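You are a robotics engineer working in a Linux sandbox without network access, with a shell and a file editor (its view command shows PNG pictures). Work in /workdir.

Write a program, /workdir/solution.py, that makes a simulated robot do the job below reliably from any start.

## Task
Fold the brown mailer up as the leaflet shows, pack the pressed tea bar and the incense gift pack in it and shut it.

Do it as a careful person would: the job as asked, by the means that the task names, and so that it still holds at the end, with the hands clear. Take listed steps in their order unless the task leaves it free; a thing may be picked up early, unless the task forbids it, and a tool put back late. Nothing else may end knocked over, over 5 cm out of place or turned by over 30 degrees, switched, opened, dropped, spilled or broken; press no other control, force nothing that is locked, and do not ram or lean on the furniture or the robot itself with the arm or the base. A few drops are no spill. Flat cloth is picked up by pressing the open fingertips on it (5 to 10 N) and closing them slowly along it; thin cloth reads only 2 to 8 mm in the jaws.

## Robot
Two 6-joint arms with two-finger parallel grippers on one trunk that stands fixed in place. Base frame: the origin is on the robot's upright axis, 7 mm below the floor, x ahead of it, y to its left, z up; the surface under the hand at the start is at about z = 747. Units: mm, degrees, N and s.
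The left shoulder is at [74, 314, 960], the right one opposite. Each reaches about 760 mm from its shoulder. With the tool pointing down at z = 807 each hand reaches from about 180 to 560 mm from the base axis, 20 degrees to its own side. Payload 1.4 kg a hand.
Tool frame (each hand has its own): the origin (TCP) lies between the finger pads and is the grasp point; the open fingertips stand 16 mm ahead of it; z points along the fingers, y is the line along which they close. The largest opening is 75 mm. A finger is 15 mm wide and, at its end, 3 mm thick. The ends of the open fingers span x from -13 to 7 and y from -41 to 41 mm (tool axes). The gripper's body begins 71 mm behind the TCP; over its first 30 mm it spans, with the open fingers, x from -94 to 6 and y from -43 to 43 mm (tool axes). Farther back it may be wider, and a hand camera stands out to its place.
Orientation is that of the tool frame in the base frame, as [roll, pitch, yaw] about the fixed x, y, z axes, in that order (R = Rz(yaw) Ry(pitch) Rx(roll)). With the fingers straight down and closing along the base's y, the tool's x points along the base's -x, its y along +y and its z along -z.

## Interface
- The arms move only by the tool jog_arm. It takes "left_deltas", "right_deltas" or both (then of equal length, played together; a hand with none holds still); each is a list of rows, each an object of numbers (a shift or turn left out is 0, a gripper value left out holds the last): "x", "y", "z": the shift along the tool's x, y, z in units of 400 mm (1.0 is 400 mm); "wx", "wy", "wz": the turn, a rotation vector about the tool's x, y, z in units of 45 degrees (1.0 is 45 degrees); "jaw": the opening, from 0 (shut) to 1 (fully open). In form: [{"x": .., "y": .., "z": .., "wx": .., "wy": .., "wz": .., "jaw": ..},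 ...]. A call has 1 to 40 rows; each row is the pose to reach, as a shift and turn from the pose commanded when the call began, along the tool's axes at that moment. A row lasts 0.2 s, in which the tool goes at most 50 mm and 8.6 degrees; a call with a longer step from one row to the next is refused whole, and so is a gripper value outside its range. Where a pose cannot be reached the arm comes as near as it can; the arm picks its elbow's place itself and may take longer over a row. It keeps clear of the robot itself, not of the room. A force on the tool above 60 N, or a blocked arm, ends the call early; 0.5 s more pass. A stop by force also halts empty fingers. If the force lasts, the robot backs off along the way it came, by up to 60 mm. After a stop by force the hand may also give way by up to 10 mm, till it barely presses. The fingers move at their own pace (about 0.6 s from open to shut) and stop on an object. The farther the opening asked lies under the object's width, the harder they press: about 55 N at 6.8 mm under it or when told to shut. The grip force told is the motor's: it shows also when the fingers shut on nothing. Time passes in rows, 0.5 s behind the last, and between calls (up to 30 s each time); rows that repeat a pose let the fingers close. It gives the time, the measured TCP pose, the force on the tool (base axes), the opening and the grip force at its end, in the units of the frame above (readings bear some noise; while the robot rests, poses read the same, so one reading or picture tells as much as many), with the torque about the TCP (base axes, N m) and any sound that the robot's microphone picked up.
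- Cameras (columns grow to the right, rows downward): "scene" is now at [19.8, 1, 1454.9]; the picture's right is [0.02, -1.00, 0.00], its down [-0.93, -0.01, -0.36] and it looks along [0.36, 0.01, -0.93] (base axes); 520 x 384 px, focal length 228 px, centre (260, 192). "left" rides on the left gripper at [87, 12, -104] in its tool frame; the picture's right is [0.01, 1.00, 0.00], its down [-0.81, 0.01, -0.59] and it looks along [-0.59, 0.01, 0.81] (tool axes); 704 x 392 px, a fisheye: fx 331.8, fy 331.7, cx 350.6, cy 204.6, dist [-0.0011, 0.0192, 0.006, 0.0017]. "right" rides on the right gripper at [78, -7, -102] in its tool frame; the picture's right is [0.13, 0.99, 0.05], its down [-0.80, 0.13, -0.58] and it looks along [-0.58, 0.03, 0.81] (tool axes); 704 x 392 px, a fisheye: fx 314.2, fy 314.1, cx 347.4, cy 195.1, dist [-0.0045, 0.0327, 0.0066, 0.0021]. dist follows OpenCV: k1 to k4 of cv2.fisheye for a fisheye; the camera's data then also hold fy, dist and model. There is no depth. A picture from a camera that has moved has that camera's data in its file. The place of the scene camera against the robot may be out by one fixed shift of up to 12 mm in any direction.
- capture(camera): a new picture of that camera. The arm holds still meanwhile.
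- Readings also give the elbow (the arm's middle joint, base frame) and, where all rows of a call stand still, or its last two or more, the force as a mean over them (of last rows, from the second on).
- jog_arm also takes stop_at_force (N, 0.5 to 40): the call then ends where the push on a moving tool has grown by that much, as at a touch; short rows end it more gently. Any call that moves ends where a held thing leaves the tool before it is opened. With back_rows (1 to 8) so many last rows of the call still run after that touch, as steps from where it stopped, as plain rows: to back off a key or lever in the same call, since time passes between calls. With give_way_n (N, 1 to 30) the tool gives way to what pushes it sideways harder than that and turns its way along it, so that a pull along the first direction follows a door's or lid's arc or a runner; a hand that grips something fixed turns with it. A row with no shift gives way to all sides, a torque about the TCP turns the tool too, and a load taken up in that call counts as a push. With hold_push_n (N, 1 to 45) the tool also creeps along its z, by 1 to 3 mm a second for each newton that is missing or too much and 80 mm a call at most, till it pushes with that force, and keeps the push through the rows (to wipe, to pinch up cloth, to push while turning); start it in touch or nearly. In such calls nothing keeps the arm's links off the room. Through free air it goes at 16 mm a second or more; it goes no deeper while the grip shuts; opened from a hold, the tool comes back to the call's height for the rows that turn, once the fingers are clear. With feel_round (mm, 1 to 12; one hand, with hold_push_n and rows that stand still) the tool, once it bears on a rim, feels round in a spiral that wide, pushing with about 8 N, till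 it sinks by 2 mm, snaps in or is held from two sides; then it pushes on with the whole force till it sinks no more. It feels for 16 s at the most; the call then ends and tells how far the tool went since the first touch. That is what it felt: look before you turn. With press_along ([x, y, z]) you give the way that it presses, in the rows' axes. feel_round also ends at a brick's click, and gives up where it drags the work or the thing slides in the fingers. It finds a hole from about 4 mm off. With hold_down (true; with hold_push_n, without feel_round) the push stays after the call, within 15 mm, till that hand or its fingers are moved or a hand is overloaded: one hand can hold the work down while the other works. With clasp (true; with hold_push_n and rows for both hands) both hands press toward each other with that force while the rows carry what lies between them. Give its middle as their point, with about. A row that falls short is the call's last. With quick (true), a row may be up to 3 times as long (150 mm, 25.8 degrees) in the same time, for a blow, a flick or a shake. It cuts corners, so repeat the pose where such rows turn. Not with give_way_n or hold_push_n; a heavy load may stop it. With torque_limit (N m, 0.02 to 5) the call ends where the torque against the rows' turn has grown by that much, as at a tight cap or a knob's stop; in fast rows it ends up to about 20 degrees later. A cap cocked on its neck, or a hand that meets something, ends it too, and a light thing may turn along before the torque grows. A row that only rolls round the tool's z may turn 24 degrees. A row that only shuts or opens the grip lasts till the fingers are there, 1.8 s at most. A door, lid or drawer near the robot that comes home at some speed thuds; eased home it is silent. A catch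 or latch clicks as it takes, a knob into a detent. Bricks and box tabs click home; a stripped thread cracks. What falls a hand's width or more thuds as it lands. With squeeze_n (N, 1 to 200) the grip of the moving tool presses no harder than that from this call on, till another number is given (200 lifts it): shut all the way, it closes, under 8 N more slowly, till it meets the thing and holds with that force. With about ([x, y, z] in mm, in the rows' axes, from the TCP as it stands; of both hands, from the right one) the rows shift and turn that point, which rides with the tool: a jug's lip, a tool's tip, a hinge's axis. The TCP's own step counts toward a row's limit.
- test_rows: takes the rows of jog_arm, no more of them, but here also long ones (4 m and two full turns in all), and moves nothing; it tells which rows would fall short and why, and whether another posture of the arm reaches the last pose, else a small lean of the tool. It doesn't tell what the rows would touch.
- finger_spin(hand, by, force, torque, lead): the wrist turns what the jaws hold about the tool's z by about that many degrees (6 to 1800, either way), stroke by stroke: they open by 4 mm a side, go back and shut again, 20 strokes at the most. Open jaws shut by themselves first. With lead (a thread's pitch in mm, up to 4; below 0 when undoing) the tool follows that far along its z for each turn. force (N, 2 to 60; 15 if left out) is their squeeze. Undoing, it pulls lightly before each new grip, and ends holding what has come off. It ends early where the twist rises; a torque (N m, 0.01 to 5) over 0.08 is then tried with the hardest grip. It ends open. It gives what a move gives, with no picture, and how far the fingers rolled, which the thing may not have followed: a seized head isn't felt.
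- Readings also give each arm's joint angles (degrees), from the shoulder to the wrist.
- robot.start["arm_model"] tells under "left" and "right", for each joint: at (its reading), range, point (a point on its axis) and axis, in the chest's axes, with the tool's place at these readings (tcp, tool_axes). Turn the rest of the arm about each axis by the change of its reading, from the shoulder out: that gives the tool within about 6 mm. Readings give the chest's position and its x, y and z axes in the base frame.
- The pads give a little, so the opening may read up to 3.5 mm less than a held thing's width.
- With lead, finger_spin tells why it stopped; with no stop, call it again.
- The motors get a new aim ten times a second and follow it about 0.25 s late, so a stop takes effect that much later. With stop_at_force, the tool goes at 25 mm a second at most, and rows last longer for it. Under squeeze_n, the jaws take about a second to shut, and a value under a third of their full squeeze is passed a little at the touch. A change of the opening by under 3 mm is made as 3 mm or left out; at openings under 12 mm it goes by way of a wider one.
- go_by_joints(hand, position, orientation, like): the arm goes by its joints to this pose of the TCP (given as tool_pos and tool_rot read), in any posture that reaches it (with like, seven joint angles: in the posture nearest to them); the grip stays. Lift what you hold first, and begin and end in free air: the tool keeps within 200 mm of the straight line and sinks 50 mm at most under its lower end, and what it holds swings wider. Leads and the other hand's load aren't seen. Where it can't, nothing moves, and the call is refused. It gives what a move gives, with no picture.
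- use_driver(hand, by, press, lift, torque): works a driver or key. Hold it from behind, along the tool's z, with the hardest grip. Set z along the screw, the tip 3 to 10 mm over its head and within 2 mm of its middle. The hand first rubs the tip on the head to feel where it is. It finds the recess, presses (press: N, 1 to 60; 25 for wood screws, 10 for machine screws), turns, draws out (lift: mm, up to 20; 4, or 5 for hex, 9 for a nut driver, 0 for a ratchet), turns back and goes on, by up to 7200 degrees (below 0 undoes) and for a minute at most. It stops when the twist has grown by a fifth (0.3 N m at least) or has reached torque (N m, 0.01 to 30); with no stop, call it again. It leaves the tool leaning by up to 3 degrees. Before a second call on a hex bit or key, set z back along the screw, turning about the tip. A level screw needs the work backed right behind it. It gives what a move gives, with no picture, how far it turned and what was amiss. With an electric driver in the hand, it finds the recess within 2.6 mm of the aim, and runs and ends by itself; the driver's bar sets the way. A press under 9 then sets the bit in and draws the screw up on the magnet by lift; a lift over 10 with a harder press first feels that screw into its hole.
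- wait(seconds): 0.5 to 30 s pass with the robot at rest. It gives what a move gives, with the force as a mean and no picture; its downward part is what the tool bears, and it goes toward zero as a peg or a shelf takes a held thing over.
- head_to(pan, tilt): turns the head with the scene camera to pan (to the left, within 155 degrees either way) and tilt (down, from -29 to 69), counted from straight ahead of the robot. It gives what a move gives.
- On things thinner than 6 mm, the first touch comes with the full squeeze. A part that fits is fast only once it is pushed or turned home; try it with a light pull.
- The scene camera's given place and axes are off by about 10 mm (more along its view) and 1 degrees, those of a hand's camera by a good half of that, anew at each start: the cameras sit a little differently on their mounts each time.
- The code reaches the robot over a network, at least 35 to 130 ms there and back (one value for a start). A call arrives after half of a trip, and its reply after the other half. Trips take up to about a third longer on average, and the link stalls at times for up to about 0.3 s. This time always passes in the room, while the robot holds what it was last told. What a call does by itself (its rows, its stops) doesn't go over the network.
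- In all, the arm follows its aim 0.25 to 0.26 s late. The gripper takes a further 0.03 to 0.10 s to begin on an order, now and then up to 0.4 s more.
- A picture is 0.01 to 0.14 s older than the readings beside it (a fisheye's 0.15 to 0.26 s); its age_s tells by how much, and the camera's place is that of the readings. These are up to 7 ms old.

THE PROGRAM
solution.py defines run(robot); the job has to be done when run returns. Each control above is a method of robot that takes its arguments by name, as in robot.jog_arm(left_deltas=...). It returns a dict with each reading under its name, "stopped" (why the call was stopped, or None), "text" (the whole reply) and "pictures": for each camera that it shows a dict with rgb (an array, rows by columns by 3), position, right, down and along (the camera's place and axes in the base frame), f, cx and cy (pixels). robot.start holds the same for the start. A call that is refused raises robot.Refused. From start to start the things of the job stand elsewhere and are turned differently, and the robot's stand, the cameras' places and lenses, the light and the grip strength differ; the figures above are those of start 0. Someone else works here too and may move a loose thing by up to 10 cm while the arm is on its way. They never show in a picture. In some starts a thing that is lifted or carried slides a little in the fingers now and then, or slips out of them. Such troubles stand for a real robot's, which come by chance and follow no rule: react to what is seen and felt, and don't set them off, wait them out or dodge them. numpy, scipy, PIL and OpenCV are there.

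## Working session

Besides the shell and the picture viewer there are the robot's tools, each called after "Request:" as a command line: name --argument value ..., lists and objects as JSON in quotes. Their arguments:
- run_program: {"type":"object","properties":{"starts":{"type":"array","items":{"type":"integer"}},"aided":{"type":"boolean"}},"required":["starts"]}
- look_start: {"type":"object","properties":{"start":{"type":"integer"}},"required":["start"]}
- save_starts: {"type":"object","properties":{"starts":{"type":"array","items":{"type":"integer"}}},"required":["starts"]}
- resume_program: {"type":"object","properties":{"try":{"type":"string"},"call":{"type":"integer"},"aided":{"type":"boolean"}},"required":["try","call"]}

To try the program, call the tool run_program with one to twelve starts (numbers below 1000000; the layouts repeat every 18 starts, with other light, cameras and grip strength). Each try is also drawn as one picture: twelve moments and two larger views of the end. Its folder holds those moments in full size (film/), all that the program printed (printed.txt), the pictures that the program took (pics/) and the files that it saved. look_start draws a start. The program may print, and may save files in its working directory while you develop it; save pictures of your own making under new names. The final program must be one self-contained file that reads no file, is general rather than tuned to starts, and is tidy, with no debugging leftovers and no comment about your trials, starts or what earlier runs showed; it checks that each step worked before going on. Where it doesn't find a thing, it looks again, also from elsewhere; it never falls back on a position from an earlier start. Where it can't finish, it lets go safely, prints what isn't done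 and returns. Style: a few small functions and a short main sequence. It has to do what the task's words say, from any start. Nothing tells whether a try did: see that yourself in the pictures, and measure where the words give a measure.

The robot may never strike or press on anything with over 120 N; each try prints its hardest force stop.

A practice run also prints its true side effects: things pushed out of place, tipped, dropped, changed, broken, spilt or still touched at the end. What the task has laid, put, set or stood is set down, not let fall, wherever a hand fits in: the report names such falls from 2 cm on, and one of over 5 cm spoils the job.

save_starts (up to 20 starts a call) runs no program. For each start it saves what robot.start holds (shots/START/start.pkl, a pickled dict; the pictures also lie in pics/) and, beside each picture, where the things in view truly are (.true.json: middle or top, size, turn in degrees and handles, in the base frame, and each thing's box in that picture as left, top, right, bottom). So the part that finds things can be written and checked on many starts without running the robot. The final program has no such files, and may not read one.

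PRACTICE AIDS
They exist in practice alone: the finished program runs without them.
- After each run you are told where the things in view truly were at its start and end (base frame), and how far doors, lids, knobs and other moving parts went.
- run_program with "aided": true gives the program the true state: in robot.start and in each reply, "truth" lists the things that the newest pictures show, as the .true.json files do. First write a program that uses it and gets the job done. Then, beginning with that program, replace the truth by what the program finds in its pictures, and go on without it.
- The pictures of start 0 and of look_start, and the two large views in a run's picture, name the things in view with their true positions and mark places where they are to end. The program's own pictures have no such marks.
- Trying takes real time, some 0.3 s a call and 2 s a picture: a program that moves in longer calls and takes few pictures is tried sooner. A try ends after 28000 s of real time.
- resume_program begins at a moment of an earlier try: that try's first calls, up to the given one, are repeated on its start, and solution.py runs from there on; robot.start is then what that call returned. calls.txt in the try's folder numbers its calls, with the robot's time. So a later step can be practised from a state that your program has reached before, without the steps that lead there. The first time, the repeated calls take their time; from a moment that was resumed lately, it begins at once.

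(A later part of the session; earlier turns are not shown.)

```bash
cd /workdir && ls runs/075_start102 runs/075_start102/pics runs/075_start107 | head -150; cat runs/075_start102/printed.txt runs/075_start107/printed.txt
```

```text
runs/075_start102:
calls.txt
film
film.png
pics
printed.txt
solution.py

runs/075_start102/pics:
000_left.json
000_left.png
000_right.json
000_right.png
000_scene.json
000_scene.png
005_scene.json
005_scene.png
008_left.json
008_left.png
010_left.json
010_left.png
013_left.json
013_left.png
015_left.json
015_left.png
018_left.json
018_left.png
020_left.json
020_left.png
023_left.json
023_left.png
028_right.json
028_right.png
031_right.json
031_right.png
033_right.json
033_right.png
036_right.json
036_right.png
038_right.json
038_right.png
041_right.json
041_right.png
043_right.json
043_right.png
047_scene.json
047_scene.png
048_scene.json
048_scene.png
049_scene.json
049_scene.png
052_scene.json
052_scene.png
055_scene.json
055_scene.png
057_right.json
057_right.png
061_right.json
061_right.png
064_scene.json
064_scene.png
072_scene.json
072_scene.png
075_scene.json
075_scene.png
078_scene.json
078_scene.png
080_left.json
080_left.png
084_left.json
084_left.png
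086_scene.json
086_scene.png
094_scene.json
094_scene.png
100_scene.json
100_scene.png
101_left.json
101_left.png
102_right.json
102_right.png
108_scene.json
108_scene.png
121_scene.json
121_scene.png
122_right.json
122_right.png
137_scene.json
137_scene.png
138_right.json
138_right.png
141_scene.json
141_scene.png
142_left.json
142_left.png
143_right.json
143_right.png
146_scene.json
146_scene.png
151_scene.json
151_scene.png
162_scene.json
162_scene.png
163_left.json
163_left.png
164_right.json
164_right.png
169_scene.json
169_scene.png
176_scene.json
176_scene.png
177_left.json
177_left.png
178_right.json
178_right.png
181_scene.json
181_scene.png
186_scene.json
186_scene.png
197_scene.json
197_scene.png
198_left.json
198_left.png
199_right.json
199_right.png
201_scene.json
201_scene.png
213_scene.json
213_scene.png
214_left.json
214_left.png
217_scene.json
217_scene.png
221_scene.json
221_scene.png
230_scene.json
230_scene.png
231_left.json
231_left.png
232_right.json
232_right.png
234_scene.json
234_scene.png
237_scene.json
237_scene.png
241_scene.json
241_scene.png
250_scene.json
250_scene.png
251_left.json
Stopped: the card does not stay folded. Not done: fold up the front and back walls; fold in the ears; roll the side walls over them; pack the pressed tea bar; pack the incense gift pack; fold the wings and the tuck flap; shut the lid
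Backing off: the mailer has moved
Backing off: the mailer has moved
Backing off: the mailer has moved
Backing off: the mailer has moved
Backing off: the side wall is not rolled in
Backing off: the side wall is not rolled in
Backing off: the side wall is not rolled in
Stopped: the tabs of a side wall do not go into their slots. Not done: roll the side walls over them; pack the pressed tea bar; pack the incense gift pack; fold the wings and the tuck flap; shut the lid
```

View /workdir/runs/075_start102/film.png

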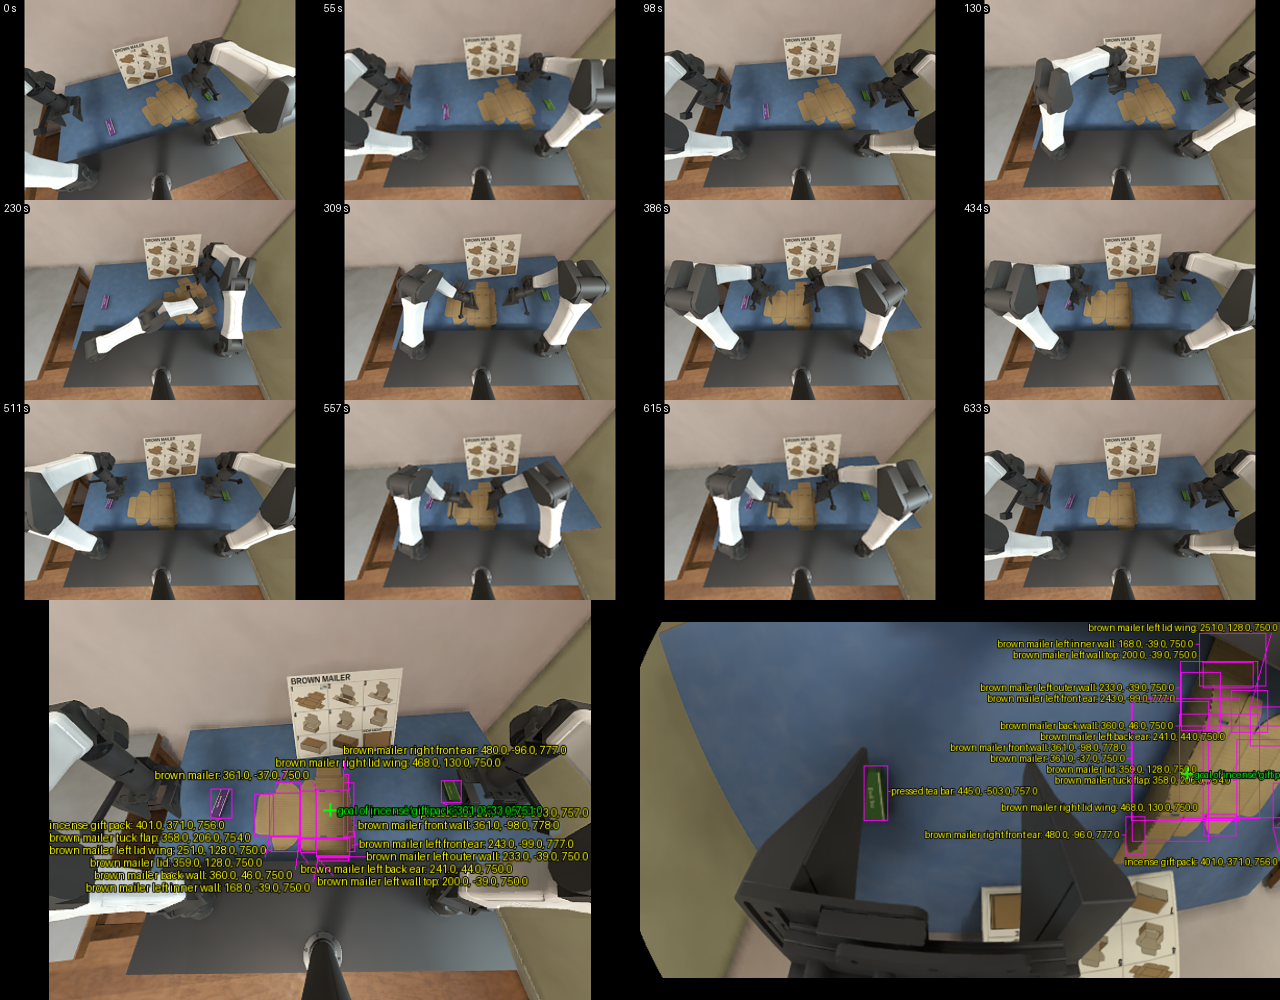

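View /workdir/runs/075_start107/film.png

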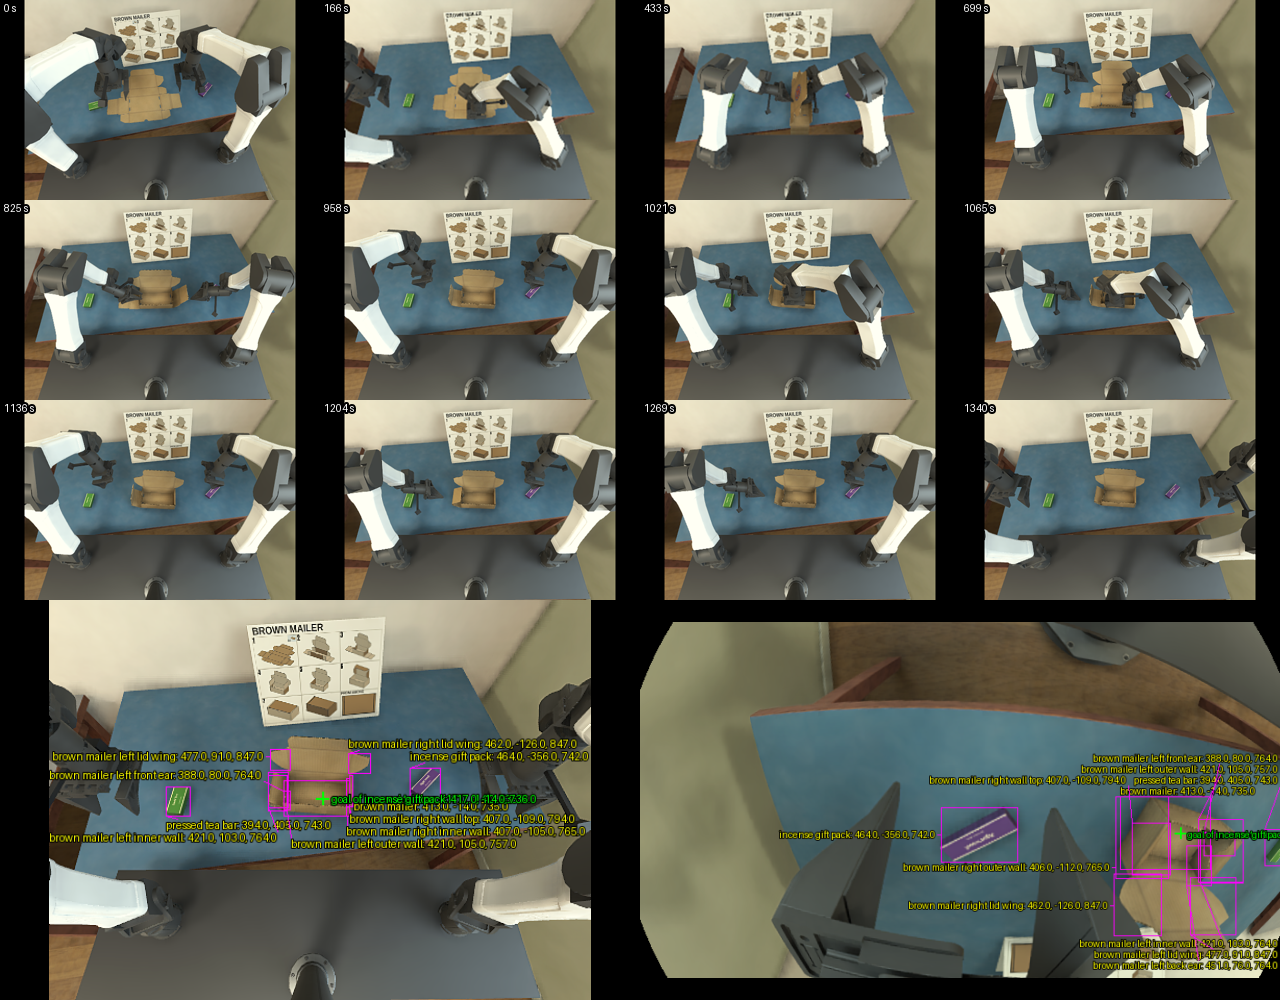

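```bash
cd /workdir && cat mk a oe oo; ls dev; cat dev/full.py; cut -c1-150 runs/075_start102/calls.txt | sed -n 160,290p
```

```text
#!/usr/bin/env python3
# mk final | mk EXP [RUNDIR STATE]
import sys,glob,base64,zlib,pickle,os
os.chdir('/workdir')
s=''.join(open(f).read() for f in sorted(glob.glob('src/*.py')))
open('tmp/core.py','w').write(s)
if sys.argv[1]=='final': s=''.join(l for l in s.splitlines(True) if '#DEV' not in l)
else:
    st=None
    if len(sys.argv)>2:
        d=glob.glob('runs/%s*'%sys.argv[2])[0];b=open(f'{d}/state_{sys.argv[3]}.pkl','rb').read();st=base64.b64encode(zlib.compress(b));print('resume',d[5:],pickle.loads(b)['n'])
    s+=open('dev/hooks.py').read()+f'STATE = {st}\n'+open(f'dev/{sys.argv[1]}.py').read()
compile(s,'solution.py','exec');open('solution.py','w').write(s)
#!/bin/bash
awk -v a=$2 -v b=$3 '$1+0>0{n=$1} n>=a&&n<=b' /workdir/runs/$1*/all.txt | cut -c1-220 | sed 's/  */ /g;s/\[ /[/g' | if [ -z "$4" ]; then sed 's/ T([^)]*)//;s/ I([^)]*)//'; else cat; fi
#!/bin/bash
for d in runs/$1_*; do echo $d $(grep -h "packed at" $d/out.txt | tr -s ' '); grep -h "END\|Error\|Trouble\|NO EST" $d/out.txt | cut -c1-160; done
#!/bin/bash
./o $1 ${2:-300} | grep -v "^good\|   gap \|^aside\|MARK\|closer\|^pick\|fold_ear\|^==" | python3 -c "
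import sys,re
for l in sys.stdin:
    if '| true' in l and 'err' in l:
        a,b=l.split('| true'); a=re.sub(r'[RL][fb]e=-?\d+ ','',a); l=a+'|'+b
    l=re.sub(r' +',' ',l).replace('[ ','[').replace('pics ','p')
    print(l[:200].rstrip(),end=' ' if l.startswith('>') else '\n')
"
e1.py
e10.py
e2.py
e3.py
e4.py
e5.py
e6.py
e7.py
e8.py
e9.py
full.py
geo.py
hooks.py
lib0.py
lib1.py
p1.py
roll.py
t1.py
t10.py
t11.py
t12.py
t13.py
t14.py
t15.py
t16.py
t17.py
t18.py
t19.py
t2.py
t3.py
t4.py
t5.py
t6.py
t7.py
t8.py
t9.py
def trial(c):
    steps(c); c.park(); c.wait(20); snap(c,'s')
160 307.9 s jog_arm
161 309.1 s jog_arm
162 309.2 s capture
163 311.5 s jog_arm
164 312.9 s jog_arm
165 314.2 s jog_arm
166 315.4 s jog_arm
167 331.2 s wait
168 334.8 s jog_arm
169 337.8 s jog_arm
170 339.2 s jog_arm
171 343.2 s jog_arm
172 343.4 s capture
173 343.5 s capture
174 343.6 s capture
175 348.1 s jog_arm
176 348.2 s capture
177 350.6 s jog_arm
178 353.0 s jog_arm
179 359.4 s jog_arm
180 361.5 s jog_arm
181 364.3 s jog_arm
182 371.5 s jog_arm
183 374.3 s jog_arm
184 375.9 s jog_arm
185 377.5 s jog_arm
186 379.5 s jog_arm
187 379.6 s capture
188 379.8 s capture
189 383.7 s jog_arm
190 385.7 s jog_arm
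191 385.8 s capture
192 388.0 s jog_arm
193 389.5 s jog_arm
194 391.5 s jog_arm
195 391.6 s capture
196 400.2 s jog_arm
197 403.4 s jog_arm
198 419.0 s wait
199 420.6 s jog_arm
200 423.6 s jog_arm
201 425.3 s jog_arm
202 429.5 s jog_arm
203 429.6 s capture
204 429.7 s capture
205 429.8 s capture
206 434.3 s jog_arm
207 434.4 s capture
208 438.4 s jog_arm
209 440.4 s jog_arm
210 440.5 s capture
211 442.8 s jog_arm
212 444.2 s jog_arm
213 446.2 s jog_arm
214 446.3 s capture
215 454.9 s jog_arm
216 458.2 s jog_arm
217 473.8 s wait
218 475.4 s jog_arm
219 478.4 s jog_arm
220 480.0 s jog_arm
221 484.2 s jog_arm
222 484.3 s capture
223 484.4 s capture
224 484.6 s capture
225 485.8 s jog_arm
226 489.0 s jog_arm
227 493.5 s jog_arm
228 495.9 s jog_arm
229 496.0 s capture
230 500.0 s jog_arm
231 501.4 s jog_arm
232 504.3 s jog_arm
233 506.7 s jog_arm
234 511.3 s jog_arm
235 511.4 s capture
236 511.5 s capture
237 511.6 s capture
238 516.1 s jog_arm
239 516.3 s capture
240 519.9 s jog_arm
241 521.9 s jog_arm
242 522.0 s capture
243 524.2 s jog_arm
244 525.7 s jog_arm
245 527.9 s jog_arm
246 528.0 s capture
247 536.7 s jog_arm
248 539.9 s jog_arm
249 555.5 s wait
250 557.1 s jog_arm
251 560.1 s jog_arm
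252 561.7 s jog_arm
253 566.0 s jog_arm
254 566.1 s capture
255 566.2 s capture
256 566.3 s capture
257 570.8 s jog_arm
258 570.9 s capture
259 574.9 s jog_arm
260 576.9 s jog_arm
261 577.0 s capture
262 579.3 s jog_arm
263 580.7 s jog_arm
264 583.0 s jog_arm
265 583.0 s capture
266 591.8 s jog_arm
267 595.1 s jog_arm
268 610.7 s wait
269 612.3 s jog_arm
270 615.3 s jog_arm
271 616.9 s jog_arm
272 621.1 s jog_arm
273 621.2 s capture
274 621.4 s capture
275 621.5 s capture
276 623.5 s jog_arm
277 625.3 s jog_arm
278 627.0 s jog_arm
279 628.8 s jog_arm
280 629.6 s jog_arm
281 633.0 s jog_arm
```

```bash
cd /workdir && ./mk full && cat dev/hooks.py | cut -c1-220
```

```text
# ---------------------------------------------------------------- DEV HOOKS
import pickle, base64, zlib, traceback, time, builtins, sys, types
np.set_printoptions(precision=1, suppress=True, linewidth=200)
_out = open('out.txt', 'w')
_all = open('all.txt', 'w')
def say(*a, loud=True):
    for f in (_out, _all)[not loud:]: f.write(' '.join('%.1f' % x if isinstance(x, float) else str(x) for x in a) + '\n'); f.flush()
TN = {'front wall': 'front', 'back wall': 'back', 'lid': 'lid', 'tuck flap': 'tuck'}
for _s, _k in (('left', -1), ('right', 1)):
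    for _a, _b in (('front ear', 'front ear'), ('back ear', 'back ear'), ('outer wall', 'outer'), ('wall top', 'top'), ('inner wall', 'inner'), ('lid wing', 'wing')): TN[_s + ' ' + _a] = (_b, _k)
def sn(n): return {'front': 'F', 'back': 'B', 'lid': 'Lid', 'tuck': 'Tk', 'base': 'yaw'}[n] if isinstance(n, str) else 'LR'[n[1] > 0] + ''.join(w[0] for w in n[0].split())
def angs(a): return ' '.join('%s=%.0f' % (sn(n), a[n]) for n in NAMES if n in a and abs(a[n]) > 1.5)
class Spy:
    def __init__(s, robot):
        s.r = robot; s.n = 0; s.start = robot.start; s.Refused = robot.Refused; s.T = {}; s.A = {}; s.pics = []; s.c = None; s.verbose = 0; s.shown = {}; s.take(robot.start)
    def take(s, r):
        new = {}
        for t in r.get('truth', []):
            s.T[t['name']] = t
            if 'now' in t: new[TN[t['name'][13:]]] = t['now']
        m = s.T.get('brown mailer')
        for wall, end in (('front', -1), ('back', 1)):
            for t in r.get('truth', []):
                if wall not in new and t['name'].endswith(wall + ' ear') and m and m['tilt'] < 1:
                    ax = np.array(t['axis']) @ rot(m['yaw'] * Z); ax = ax * (1 if ax[2] > 0 else -1)
                    if ax[2] > .2: new[wall] = atan2d(ax[2], end * ax[1])
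        s.A |= new
        m = s.T.get('brown mailer')
        if m: new['M'] = (int(m['centre'][0]), int(m['centre'][1]), int(m['centre'][2]), int(m['yaw']), m['tilt'])
        for k, n in (('T', TEA), ('I', INCENSE)):
            if n in s.T: t = s.T[n]; new[k] = (*map(round, t['centre']), round(t['yaw']), t.get('tilt'))
        ch = {k: v for k, v in new.items() if (v != s.shown.get(k) if k in ('M', 'T', 'I') else abs(v - s.shown.get(k, 0)) > .7)}
        s.shown |= ch
        return ' '.join('%s%s' % (k, v) if k in ('M', 'T', 'I') else ('%s=%.1f' if k[0] in ('top', 'inner') else '%s=%.0f') % (sn(k), v) for k, v in ch.items())
    def __getattr__(s, name):
        def call(**kw):
            r = getattr(s.r, name)(**kw); s.n += 1; tr = s.take(r)
            if name == 'capture': s.pics.append((s.n, kw['camera'], r['pictures'][kw['camera']]))
            ex = [l for l in r['text'].split('\n') if not l.startswith(('left_', 'right_', 'left joints', 'right joints', 'chest', 'head', 'clock', 'stops so'))] if name != 'capture' else []
            if ex or name != 'capture' or tr:
                o = []
                if s.c and s.c.box and name == 'jog_arm':
                    s.c.note(r); b = s.c.box
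                    for a in s.c.arms:
                        if a.name + '_deltas' in kw: o.append('%s%s F%s g%.1f/%.0f' % (a.name[0], (a.pose.p - b.origin) @ b.axes, (np.array(r[a.name + '_force']) @ b.axes).round().astype(int), a.read.gap, r[a.name+'_grip
                say(s.n, *o, '|', tr, *ex, loud=bool(ex or s.verbose))
            return r
        return call
FITS = []
_fit = fit
def fit(mailer, views, doubt, *a):
    before = (mailer.origin.copy(), dict(mailer.angle)); vs = [(v.lens, v.eye, v.axes, v.pivot, v.doubt, np.packbits(v.hidden), v.raw) for v in views]
    r = _fit(mailer, views, doubt, *a)
    FITS.append(dict(n=SPY.n, before=before, after=(mailer.origin.copy(), dict(mailer.angle)), views=vs, poses=[(v.eye, v.axes) for v in views], doubt=doubt, args=a, truth=dict(SPY.A), T=SPY.T.get('brown mailer'), result
    return r
_vi = View.__init__
def _init(s, p): _vi(s, p); s.raw = p['rgb']
View.__init__ = _init
def pack_state(c):
    P = lambda p: None if p is None else (p.p, p.R, p.gap, p.push)
    d = {k: v for k, v in c.__dict__.items() if k not in ('robot', 'left', 'right', 'arms', 'reply', 'box', 'surveys', 'table')}
    return dict(d=d, table=c.table and (c.table.to_edge.clip(0,250).astype(np.uint8), (c.table.to_leaflet/2).clip(0,250).astype(np.uint8), c.table.outline), box=c.box and (c.box.origin, c.box.angle), A=SPY.A, T=SPY.T,
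                arms=[(a.errors, a.way, a.mount, P(a.aim), P(a.command), a.adrift) for a in c.arms], n=SPY.n)
def mark(c, name):
    c.wait(0.5); say('MARK', name, SPY.n); pickle.dump(pack_state(c), open(f'state_{name}.pkl', 'wb'))
def restore(c):
    s = pickle.loads(zlib.decompress(base64.b64decode(STATE))); c.__dict__ |= s['d']; SPY.n += s['n']; SPY.A = s['A'] | SPY.A; SPY.T = s['T'] | SPY.T
    c.head = (*c.head, None)[:3]
    c.box = Mailer(s['box'][0], 0); c.box.angle = s['box'][1]
    if s.get('table'): c.table = Table.__new__(Table); c.table.to_edge, c.table.to_leaflet, c.table.outline = s['table'][0].astype(np.float32), 2 * s['table'][1].astype(np.float32), s['table'][2]
    for a, (e, w, m, aim, cmd, ad) in zip(c.arms, s['arms']): a.errors, a.way, a.mount, a.aim, a.command, a.adrift = e, w, m, Pose(*aim), Pose(*cmd), ad
def snap(c, *cams):
    for k in cams: c.robot.capture(camera={'s': 'scene', 'l': 'left', 'r': 'right'}[k]); say('  pic', len(SPY.pics) - 1, k, loud=False)
def run(robot):
    global SPY
    SPY = Spy(robot); c = SPY.c = Cell(SPY)
    try:
        if STATE: restore(c)
        trial(c)
    except Exception: say(traceback.format_exc())
    finally:
        say('END', SPY.n, '| true', angs(SPY.A)); pickle.dump((SPY.pics, FITS, LOOKS), open('log.pkl', 'wb'))
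def report(c):
    m = SPY.T.get('brown mailer'); b = c.box
    if not m: return say('  look', SPY.n, 'pics', len(SPY.pics) - 3, b.quality, b.origin[:2], angs(b.angle))
    d = {n: b.angle[n] - SPY.A[n] for n in SPY.A if abs(b.angle[n] - SPY.A[n]) > 4}
    new = {n: a for n, a in SPY.A.items() if abs(a - LAST.get(n, 0)) > 1.5}; LAST.update(new)
    say('  look', SPY.n, 'pics', len(SPY.pics) - 3, b.quality, b.origin[:2], '%.0f' % b.angle['base'], 'err', b.origin[:2] - m['centre'][:2], '%.1f' % wrap(b.angle['base'] - m['yaw']), angs(d), '| true', angs(new))
LAST = {}; LOOKS = []
_look = Cell.look
def look(c, expected=()):
    v, SPY.verbose = SPY.verbose, 0
    try: _look(c, expected); report(c)
    finally: SPY.verbose = v
Cell.look = look
_est = estimate
def estimate(views, mailer, expected, turns):
    rec = dict(n=SPY.n, before=(mailer.origin.copy(), dict(mailer.angle)), expected=expected, turns=turns, views=[(v.lens, v.eye, v.axes, v.pivot, v.doubt, np.packbits(v.hidden), v.raw, np.packbits(v.on_table)) for v in 
    r = _est(views, mailer, expected, turns); rec['after'] = r and (r.origin.copy(), dict(r.angle)); LOOKS.append(rec)
    if not r: say('  NO ESTIMATE', SPY.n, len(SPY.pics) - 3)
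    return r
_miss = missing
def missing(view, mailer):
    r = _miss(view, mailer)
    if r > 250 and sys._getframe(1).f_code.co_name == 'check': say('  MISSING', SPY.n, round(r), 'pic', len(SPY.pics) - 1)
    return r
LOUD = set()
def _wrap(name):
    f = globals()[name]
    def g(c, *a, **k):
        if name in LOUD or name in TOP: say('>', name, *[getattr(x, 'name', x) for x in a if isinstance(x, (int, str, Arm))], '@%d' % SPY.n)
        v = SPY.verbose; SPY.verbose = v or name in LOUD
        try: return f(c, *a, **k)
        finally: SPY.verbose = v
    globals()[name] = g
TOP = 'sink_tabs raise_side raise_front overfold_front raise_back overfold_back fold_ear bend_side roll_side press_ears press_home lay_in put_aside draw_near fold_wing fold_tuck shut_lid'.split()
for _n in TOP + ['pry', 'nip_and_tilt', 'hold', 'carry']: _wrap(_n)
def steps(c, a=0, b=99):
    for name, step in STEPS[a:b]:
        say('==', name, 't', c.reply['clock']); step(c)
        if name == 'find the blank':
            m = SPY.T.get('brown mailer'); say('cal', m and c.box.origin - m['centre'], (len(c.misses) - 22) // 6, np.sqrt((c.misses[22:].reshape(-1, 6) ** 2).mean(0))); mark(c, 'cal')
        if name == 'make room for it': mark(c, 'room')
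```

Request:
run_program --starts '[102,107]' --aided true

```text
start 102: the program ran to its end; ended at 1283 s after 579 calls; force stops 0; side effects: none; picture: runs/076_start102/film.png
truly, at the start (base frame, mm): brown mailer middle [407.0, -257.0, 749.0], turned 19.0 degrees; pressed tea bar middle [368.0, -503.0, 757.0], turned 9.0 degrees; brown mailer inside top [406.0, -253.0, 751.0], turned 19.0 degrees; incense gift pack middle [320.0, 243.0, 756.0], turned 13.0 degrees; brown mailer left outer wall middle [286.0, -297.0, 749.0], turned to -0.0 degrees (shut 90.0, open 0.0); brown mailer left wall top middle [255.0, -308.0, 749.0], turned to 0.0 degrees (shut 90.0, open 0.0); brown mailer left inner wall middle [224.0, -318.0, 749.0], turned to 0.0 degrees (shut 90.0, open 0.0); brown mailer left back ear middle [269.0, -217.0, 749.0], turned to 0.0 degrees (shut 90.0, open 0.0); brown mailer left front ear middle [321.0, -372.0, 749.0], turned to -0.0 degrees (shut 90.0, open 0.0); brown mailer left lid wing middle [252.0, -134.0, 749.0], turned to 0.0 degrees (shut 90.0, open 0.0); brown mailer back wall middle [381.0, -177.0, 749.0], turned to -0.0 degrees (shut 90.0, open 0.0); brown mailer front wall middle [434.0, -335.0, 749.0], turned to 0.0 degrees (shut 90.0, open 0.0); brown mailer lid middle [355.0, -100.0, 749.0], turned to -0.0 degrees (shut 90.0, open 0.0); brown mailer right back ear middle [494.0, -141.0, 749.0], turned to 0.0 degrees (shut 90.0, open 0.0); brown mailer tuck flap middle [330.0, -26.0, 749.0], turned to -0.0 degrees (shut 90.0, open 0.0); brown mailer right outer wall middle [529.0, -216.0, 749.0], turned to -0.0 degrees (shut 90.0, open 0.0)
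truly, at the end (base frame, mm): brown mailer middle [392.0, 43.0, 749.0], turned -103.0 degrees; pressed tea bar middle [446.0, -504.0, 757.0], turned 0.0 degrees; brown mailer inside top [396.0, 42.0, 751.0], turned -103.0 degrees; incense gift pack middle [401.0, 369.0, 756.0], turned -8.0 degrees; brown mailer left inner wall middle [434.0, 224.0, 774.0], turned to -1.5 degrees (shut 90.0, open 0.0); brown mailer left lid wing middle [472.0, 136.0, 861.0], turned to -1.3 degrees (shut 90.0, open 0.0); brown mailer left wall top middle [428.0, 199.0, 755.0], turned to 36.0 degrees (shut 90.0, open 0.0); brown mailer left front ear middle [384.0, 149.0, 778.0], turned to 74.1 degrees (shut 90.0, open 0.0); brown mailer left outer wall middle [421.0, 168.0, 751.0], turned to 2.7 degrees (shut 90.0, open 0.0); brown mailer left back ear middle [447.0, 137.0, 778.0], turned to 68.1 degrees (shut 90.0, open 0.0); brown mailer right lid wing middle [422.0, -75.0, 861.0], turned to -1.3 degrees (shut 90.0, open 0.0); brown mailer tuck flap middle [440.0, 32.0, 938.0], turned to 19.1 degrees (shut 90.0, open 0.0); brown mailer right wall top middle [370.0, -49.0, 808.0], turned to 90.7 degrees (shut 90.0, open 0.0); brown mailer right back ear middle [400.0, -56.0, 778.0], turned to 89.5 degrees (shut 90.0, open 0.0); brown mailer lid middle [447.0, 30.0, 861.0], turned to 0.2 degrees (shut 90.0, open 0.0); brown mailer right outer wall middle [369.0, -53.0, 779.0], turned to 89.5 degrees (shut 90.0, open 0.0)
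truly, parts that move: brown mailer left outer wall turns from 90 (shut) to 0 (open) degrees: -0 at the start, -0 to 9.2 on the way, 2.7 at the end; brown mailer left wall top turns from 90 (shut) to 0 (open) degrees: 0 at the start, 0 to 48.6 on the way, 36 at the end; brown mailer left inner wall turns from 90 (shut) to 0 (open) degrees: 0 at the start, -1.5 to 4.6 on the way, -1.5 at the end; brown mailer left back ear turns from 90 (shut) to 0 (open) degrees: 0 at the start, 0 to 137.6 on the way, 68.1 at the end; brown mailer left front ear turns from 90 (shut) to 0 (open) degrees: -0 at the start, -5 to 149.2 on the way, 74.1 at the end; brown mailer left lid wing turns from 90 (shut) to 0 (open) degrees: 0 at the start, -1.8 to 0.2 on the way, -1.3 at the end; brown mailer back wall turns from 90 (shut) to 0 (open) degrees: -0 at the start, -0 to 129.5 on the way, 88.7 at the end; brown mailer front wall turns from 90 (shut) to 0 (open) degrees: 0 at the start, 0 to 138.1 on the way, 89 at the end

start 107: the program ran to its end; ended at 1364 s after 614 calls; force stops 0; side effects: none; picture: runs/076_start107/film.png
truly, at the start (base frame, mm): brown mailer middle [395.0, 37.0, 735.0], turned -88.0 degrees; pressed tea bar middle [402.0, 321.0, 743.0], turned -76.0 degrees; brown mailer inside top [399.0, 37.0, 736.0], turned -88.0 degrees; incense gift pack middle [464.0, -356.0, 742.0], turned -45.0 degrees; brown mailer right inner wall middle [402.0, -156.0, 735.0], turned to 0.0 degrees (shut 90.0, open 0.0); brown mailer right wall top middle [401.0, -124.0, 735.0], turned to 0.0 degrees (shut 90.0, open 0.0); brown mailer right outer wall middle [400.0, -91.0, 735.0], turned to -0.0 degrees (shut 90.0, open 0.0); brown mailer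 right front ear middle [317.0, -84.0, 735.0], turned to -0.0 degrees (shut 90.0, open 0.0); brown mailer left front ear middle [309.0, 153.0, 735.0], turned to -0.0 degrees (shut 90.0, open 0.0); brown mailer left outer wall middle [391.0, 165.0, 735.0], turned to -0.0 degrees (shut 90.0, open 0.0); brown mailer left wall top middle [390.0, 198.0, 735.0], turned to 0.0 degrees (shut 90.0, open 0.0); brown mailer front wall middle [312.0, 34.0, 735.0], turned to 0.0 degrees (shut 90.0, open 0.0); brown mailer right back ear middle [482.0, -79.0, 735.0], turned to 0.0 degrees (shut 90.0, open 0.0); brown mailer left inner wall middle [388.0, 230.0, 735.0], turned to 0.0 degrees (shut 90.0, open 0.0); brown mailer left back ear middle [473.0, 158.0, 735.0], turned to 0.0 degrees (shut 90.0, open 0.0); brown mailer back wall middle [479.0, 40.0, 735.0], turned to -0.0 degrees (shut 90.0, open 0.0)
truly, at the end (base frame, mm): brown mailer right wall top middle [411.0, -100.0, 794.0], turned to 90.6 degrees (shut 90.0, open 0.0); brown mailer left wall top middle [413.0, 90.0, 794.0], turned to 91.9 degrees (shut 90.0, open 0.0); brown mailer right outer wall middle [411.0, -103.0, 765.0], turned to 89.5 degrees (shut 90.0, open 0.0); brown mailer right inner wall middle [411.0, -96.0, 765.0], turned to 88.7 degrees (shut 90.0, open 0.0); brown mailer right lid wing middle [412.0, -92.0, 770.0], turned to 89.0 degrees (shut 90.0, open 0.0); brown mailer left outer wall middle [413.0, 94.0, 765.0], turned to 89.6 degrees (shut 90.0, open 0.0); brown mailer left inner wall middle [413.0, 87.0, 765.0], turned to 87.8 degrees (shut 90.0, open 0.0); brown mailer left lid wing middle [414.0, 83.0, 770.0], turned to 88.5 degrees (shut 90.0, open 0.0)
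truly, parts that move: brown mailer right inner wall turns from 90 (shut) to 0 (open) degrees: 0 at the start, 0 to 113.2 on the way, 88.7 at the end; brown mailer right wall top turns from 90 (shut) to 0 (open) degrees: 0 at the start, 0 to 99.3 on the way, 90.6 at the end; brown mailer right outer wall turns from 90 (shut) to 0 (open) degrees: -0 at the start, -0 to 93.7 on the way, 89.5 at the end; brown mailer right front ear turns from 90 (shut) to 0 (open) degrees: -0 at the start, -4.8 to 150.1 on the way, 89.5 at the end; brown mailer left front ear turns from 90 (shut) to 0 (open) degrees: -0 at the start, -4.8 to 149.4 on the way, 89.5 at the end; brown mailer left outer wall turns from 90 (shut) to 0 (open) degrees: -0 at the start, -0 to 90.8 on the way, 89.6 at the end; brown mailer left wall top turns from 90 (shut) to 0 (open) degrees: 0 at the start, 0 to 99.4 on the way, 91.9 at the end; brown mailer front wall turns from 90 (shut) to 0 (open) degrees: 0 at the start, 0 to 138.2 on the way, 89.2 at the end
```

```bash
cd /workdir && ./oo 076_start102; echo; ./oo 076_start107 | grep -n "MISSING\|MISHAP\|END"
```

```text
Tue Jan 5 02:54:11 UTC 2027
#### /workdir/runs/076_start102
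places [356. 0.] [438. 0.]
cal [-4.2 -0.9 5.8] 14 [0.8 0.6 0.6 1.3 1.1 0.5]
> put_aside pressed tea bar right 0 @53 > put_aside incense gift pack left -15 @73  look 88 p30 (771, [0, 0, 0]) [402.8 -257.5] 19 err [-4.2 -0.5] -0.5 |
pry right [-30. -54. 1.5] [-1. 0. 0.] 21.2
 glance 477 [0.9 -1.5 0. ] 18.8 ('F', 7, 8)
 glance 478 [0.7 -1.2 0. ] 18.8 ('F', 22, 22)
 look 124 p38 (773, [0, 0, 0]) [404.1 -260.3] 19 err [-4.9 -1.3] -0.4 | F=22
> raise_front @124 push right 75.0 -1 8 9 hold 0.0 [0.4 -0.4 -0.9] [0.9 0.1 0.4] -2.1 gap 28
 look 143 p43 (845, [0, 0, 0]) [400.1 -248.4] 26 err [-4.9 -1.4] 0.1 F=7 | F=46
carry right [-25, -1] 12
 look 157 p47 (769, [0, 0, 0]) [359.6 -16.8] -1 err [-4.4 0.2] 0.1 | F=51
> overfold_front @157  look 177 p52 (747, [0, 0, 0]) [359.2 -16.3] -1 err [-4.8 -0.3] 0.1 | F=80
> raise_back @178  glance 411 [-1. 2.5 0. ] -1.0 ('Tk', 8, 9)
 look 209 p60 (743, [0, 0, 0]) [359. -13.2] -1 err [-5. -0.2] 0.0 | F=78 Tk=9
> raise_back @209  look 228 p66 (744, [0, 0, 0]) [359.7 -11.7] -1 err [-5.3 0.3] 0.1 |
> raise_back @228  glance 413 [-0.5 3.7 0. ] -0.8 ('Tk', 23, 23)
 look 260 p74 (528, [0, 1405, 0]) [359. -5.4] -1 err [-6. 1.6] 0.2 | B=60 Tk=20
carry right [-25, -1] 2
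 look 273 p78 (504, [0, 1238, 0]) [355.2 -40.1] -0 err [-6.8 2.9] -0.5 B=6 Lid=-7 | F=80 B=58
> overfold_back @273  look 294 p82 (496, [0, 1875, 0]) [361.1 -41.6] -1 err [-6.9 2.4] -0.1 B=5 Lid=-6 | F=82 B=70
> overfold_back @294  look 316 p86 (546, [0, 1940, 0]) [366.7 -42.7] -1 err [-5.3 1.3] 0.2 Lid=-5 Tk=7 | B=74
carry right [70, -1] 12
 look 330 p90 (828, [0, 0, 0]) [310.3 -13.7] -75 err [-4.7 0.3] -0.1 | B=72
carry left [-25, -1] 4
 look 343 p94 (797, [0, 0, 0]) [396.8 -0.5] -89 err [-4.2 0.5] -0.4 | B=70
 look 374 p100 (776, [0, 0, 0]) [396.1 1.1] -89 err [-3.9 0.1] -0.4 | F=77 B=66 Rfe=90 Rbe=81
 look 405 p106 (774, [0, 0, 0]) [397.7 2.9] -89 err [-4.3 0.9] -0.5 | F=74 B=64 Lfe=89 Lbe=82
> raise_side 1 @406  look 423 p111 (750, [0, 0, 0]) [391.2 8.6] -88 err [-3.8 0.6] 0.2 | F=83 Ro=51
> press_ears -1 @425  glance 300 [4.6 -2.2 0. ] -88.6 ('F', 84, 84) ('B', 81, 81)
> bend_side 1 @439 > roll_side 1 @446 > sink_tabs 1 @453 454 r[109.9 -7.7 23. ] F[3 -2 12] g10.9/37 | Ri=96.8 Rt=83.7 M(397, -4, 749, -89, 0) heard: click, click
> press_home 1 @461  look 471 p120 (934, [0, 0, 0]) [383.7 -9.1] -93 err [-4.3 -1.1] -0.4 | F=91 B=89 Rbe=90 Ro=90 Rt=91 Ri=89 Lfe=73 Lbe=66
> raise_side -1 @472  look 489 p125 (862, [0, 0, 0]) [381. 23.6] -104 err [-5. -1.4] 0.6 Lo=5 Lt=-25 Li=16 | F=88 Lbe=68 Lo=3 Lt=36
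carry left [-25, -1] 3
 look 502 p129 (796, [0, 0, 0]) [396.4 2.9] -90 err [-4.6 -0.1] -0.5 Lt=-22 Li=18 | F=89
> raise_side -1 @502  look 519 p134 (878, [0, 0, 0]) [388.3 40.1] -103 err [-4.7 -0.9] -0.1 Lt=-21 Li=19 |
carry left [-25, -1] 3
 look 532 p138 (794, [0, 0, 0]) [395.5 2. ] -90 err [-4.5 -0. ] 0.4 Lt=-20 Li=20 |
> raise_side -1 @532  look 549 p143 (867, [0, 0, 0]) [387.6 41.4] -104 err [-4.4 -0.6] 0.4 Lt=-20 Li=19 |
carry left [-25, -1] 3
 look 562 p147 (798, [0, 0, 0]) [395.6 3.8] -90 err [-4.4 -0.2] 0.4 Lt=-19 Li=20 |
> raise_side -1 @562  look 579 p152 (876, [0, 0, 0]) [387.4 42.5] -103 err [-4.6 -0.5] -0.2 Lt=-20 Li=19 |
Traceback (most recent call last):
 File "solution.py", line 2045, in run
 trial(c)
 ~~~~~^^^
 File "solution.py", line 2092, in trial
 steps(c); c.park(); c.wait(20); snap(c,'s')
 ~~~~~^^^
 File "solution.py", line 2086, in steps
 say('==', name, 't', c.reply['clock']); step(c)
 ~~~~^^^
 File "solution.py", line 1890, in close_sides
 fold(cell, lambda cell: raise_side(cell, side), {('outer', side): 52}, AWAY, slack=20)
 ~~~~^^^^^^^^^^^^^^^^^^^^^^^^^^^^^^^^^^^^^^^^^^^^^^^^^^^^^^^^^^^^^^^^^^^^^^^^^^^^^^^^^^
 File "solution.py", line 1830, in fold
 raise Trouble('the card does not stay folded')
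<run_path>.Trouble: the card does not stay folded

END 579 | true F=89 B=89 Tk=19 Rfe=90 Rbe=90 Ro=90 Rt=91 Ri=89 Lfe=74 Lbe=68 Lo=3 Lt=36

30:> raise_side -1 @384  MISSING 389 530 pic 101
43:END 614 | true F=89 B=91 Lid=91 Tk=88 Rfe=90 Rbe=90 Ro=90 Rt=91 Ri=89 Rw=89 Lfe=90 Lbe=90 Lo=90 Lt=92 Li=88 Lw=88
```

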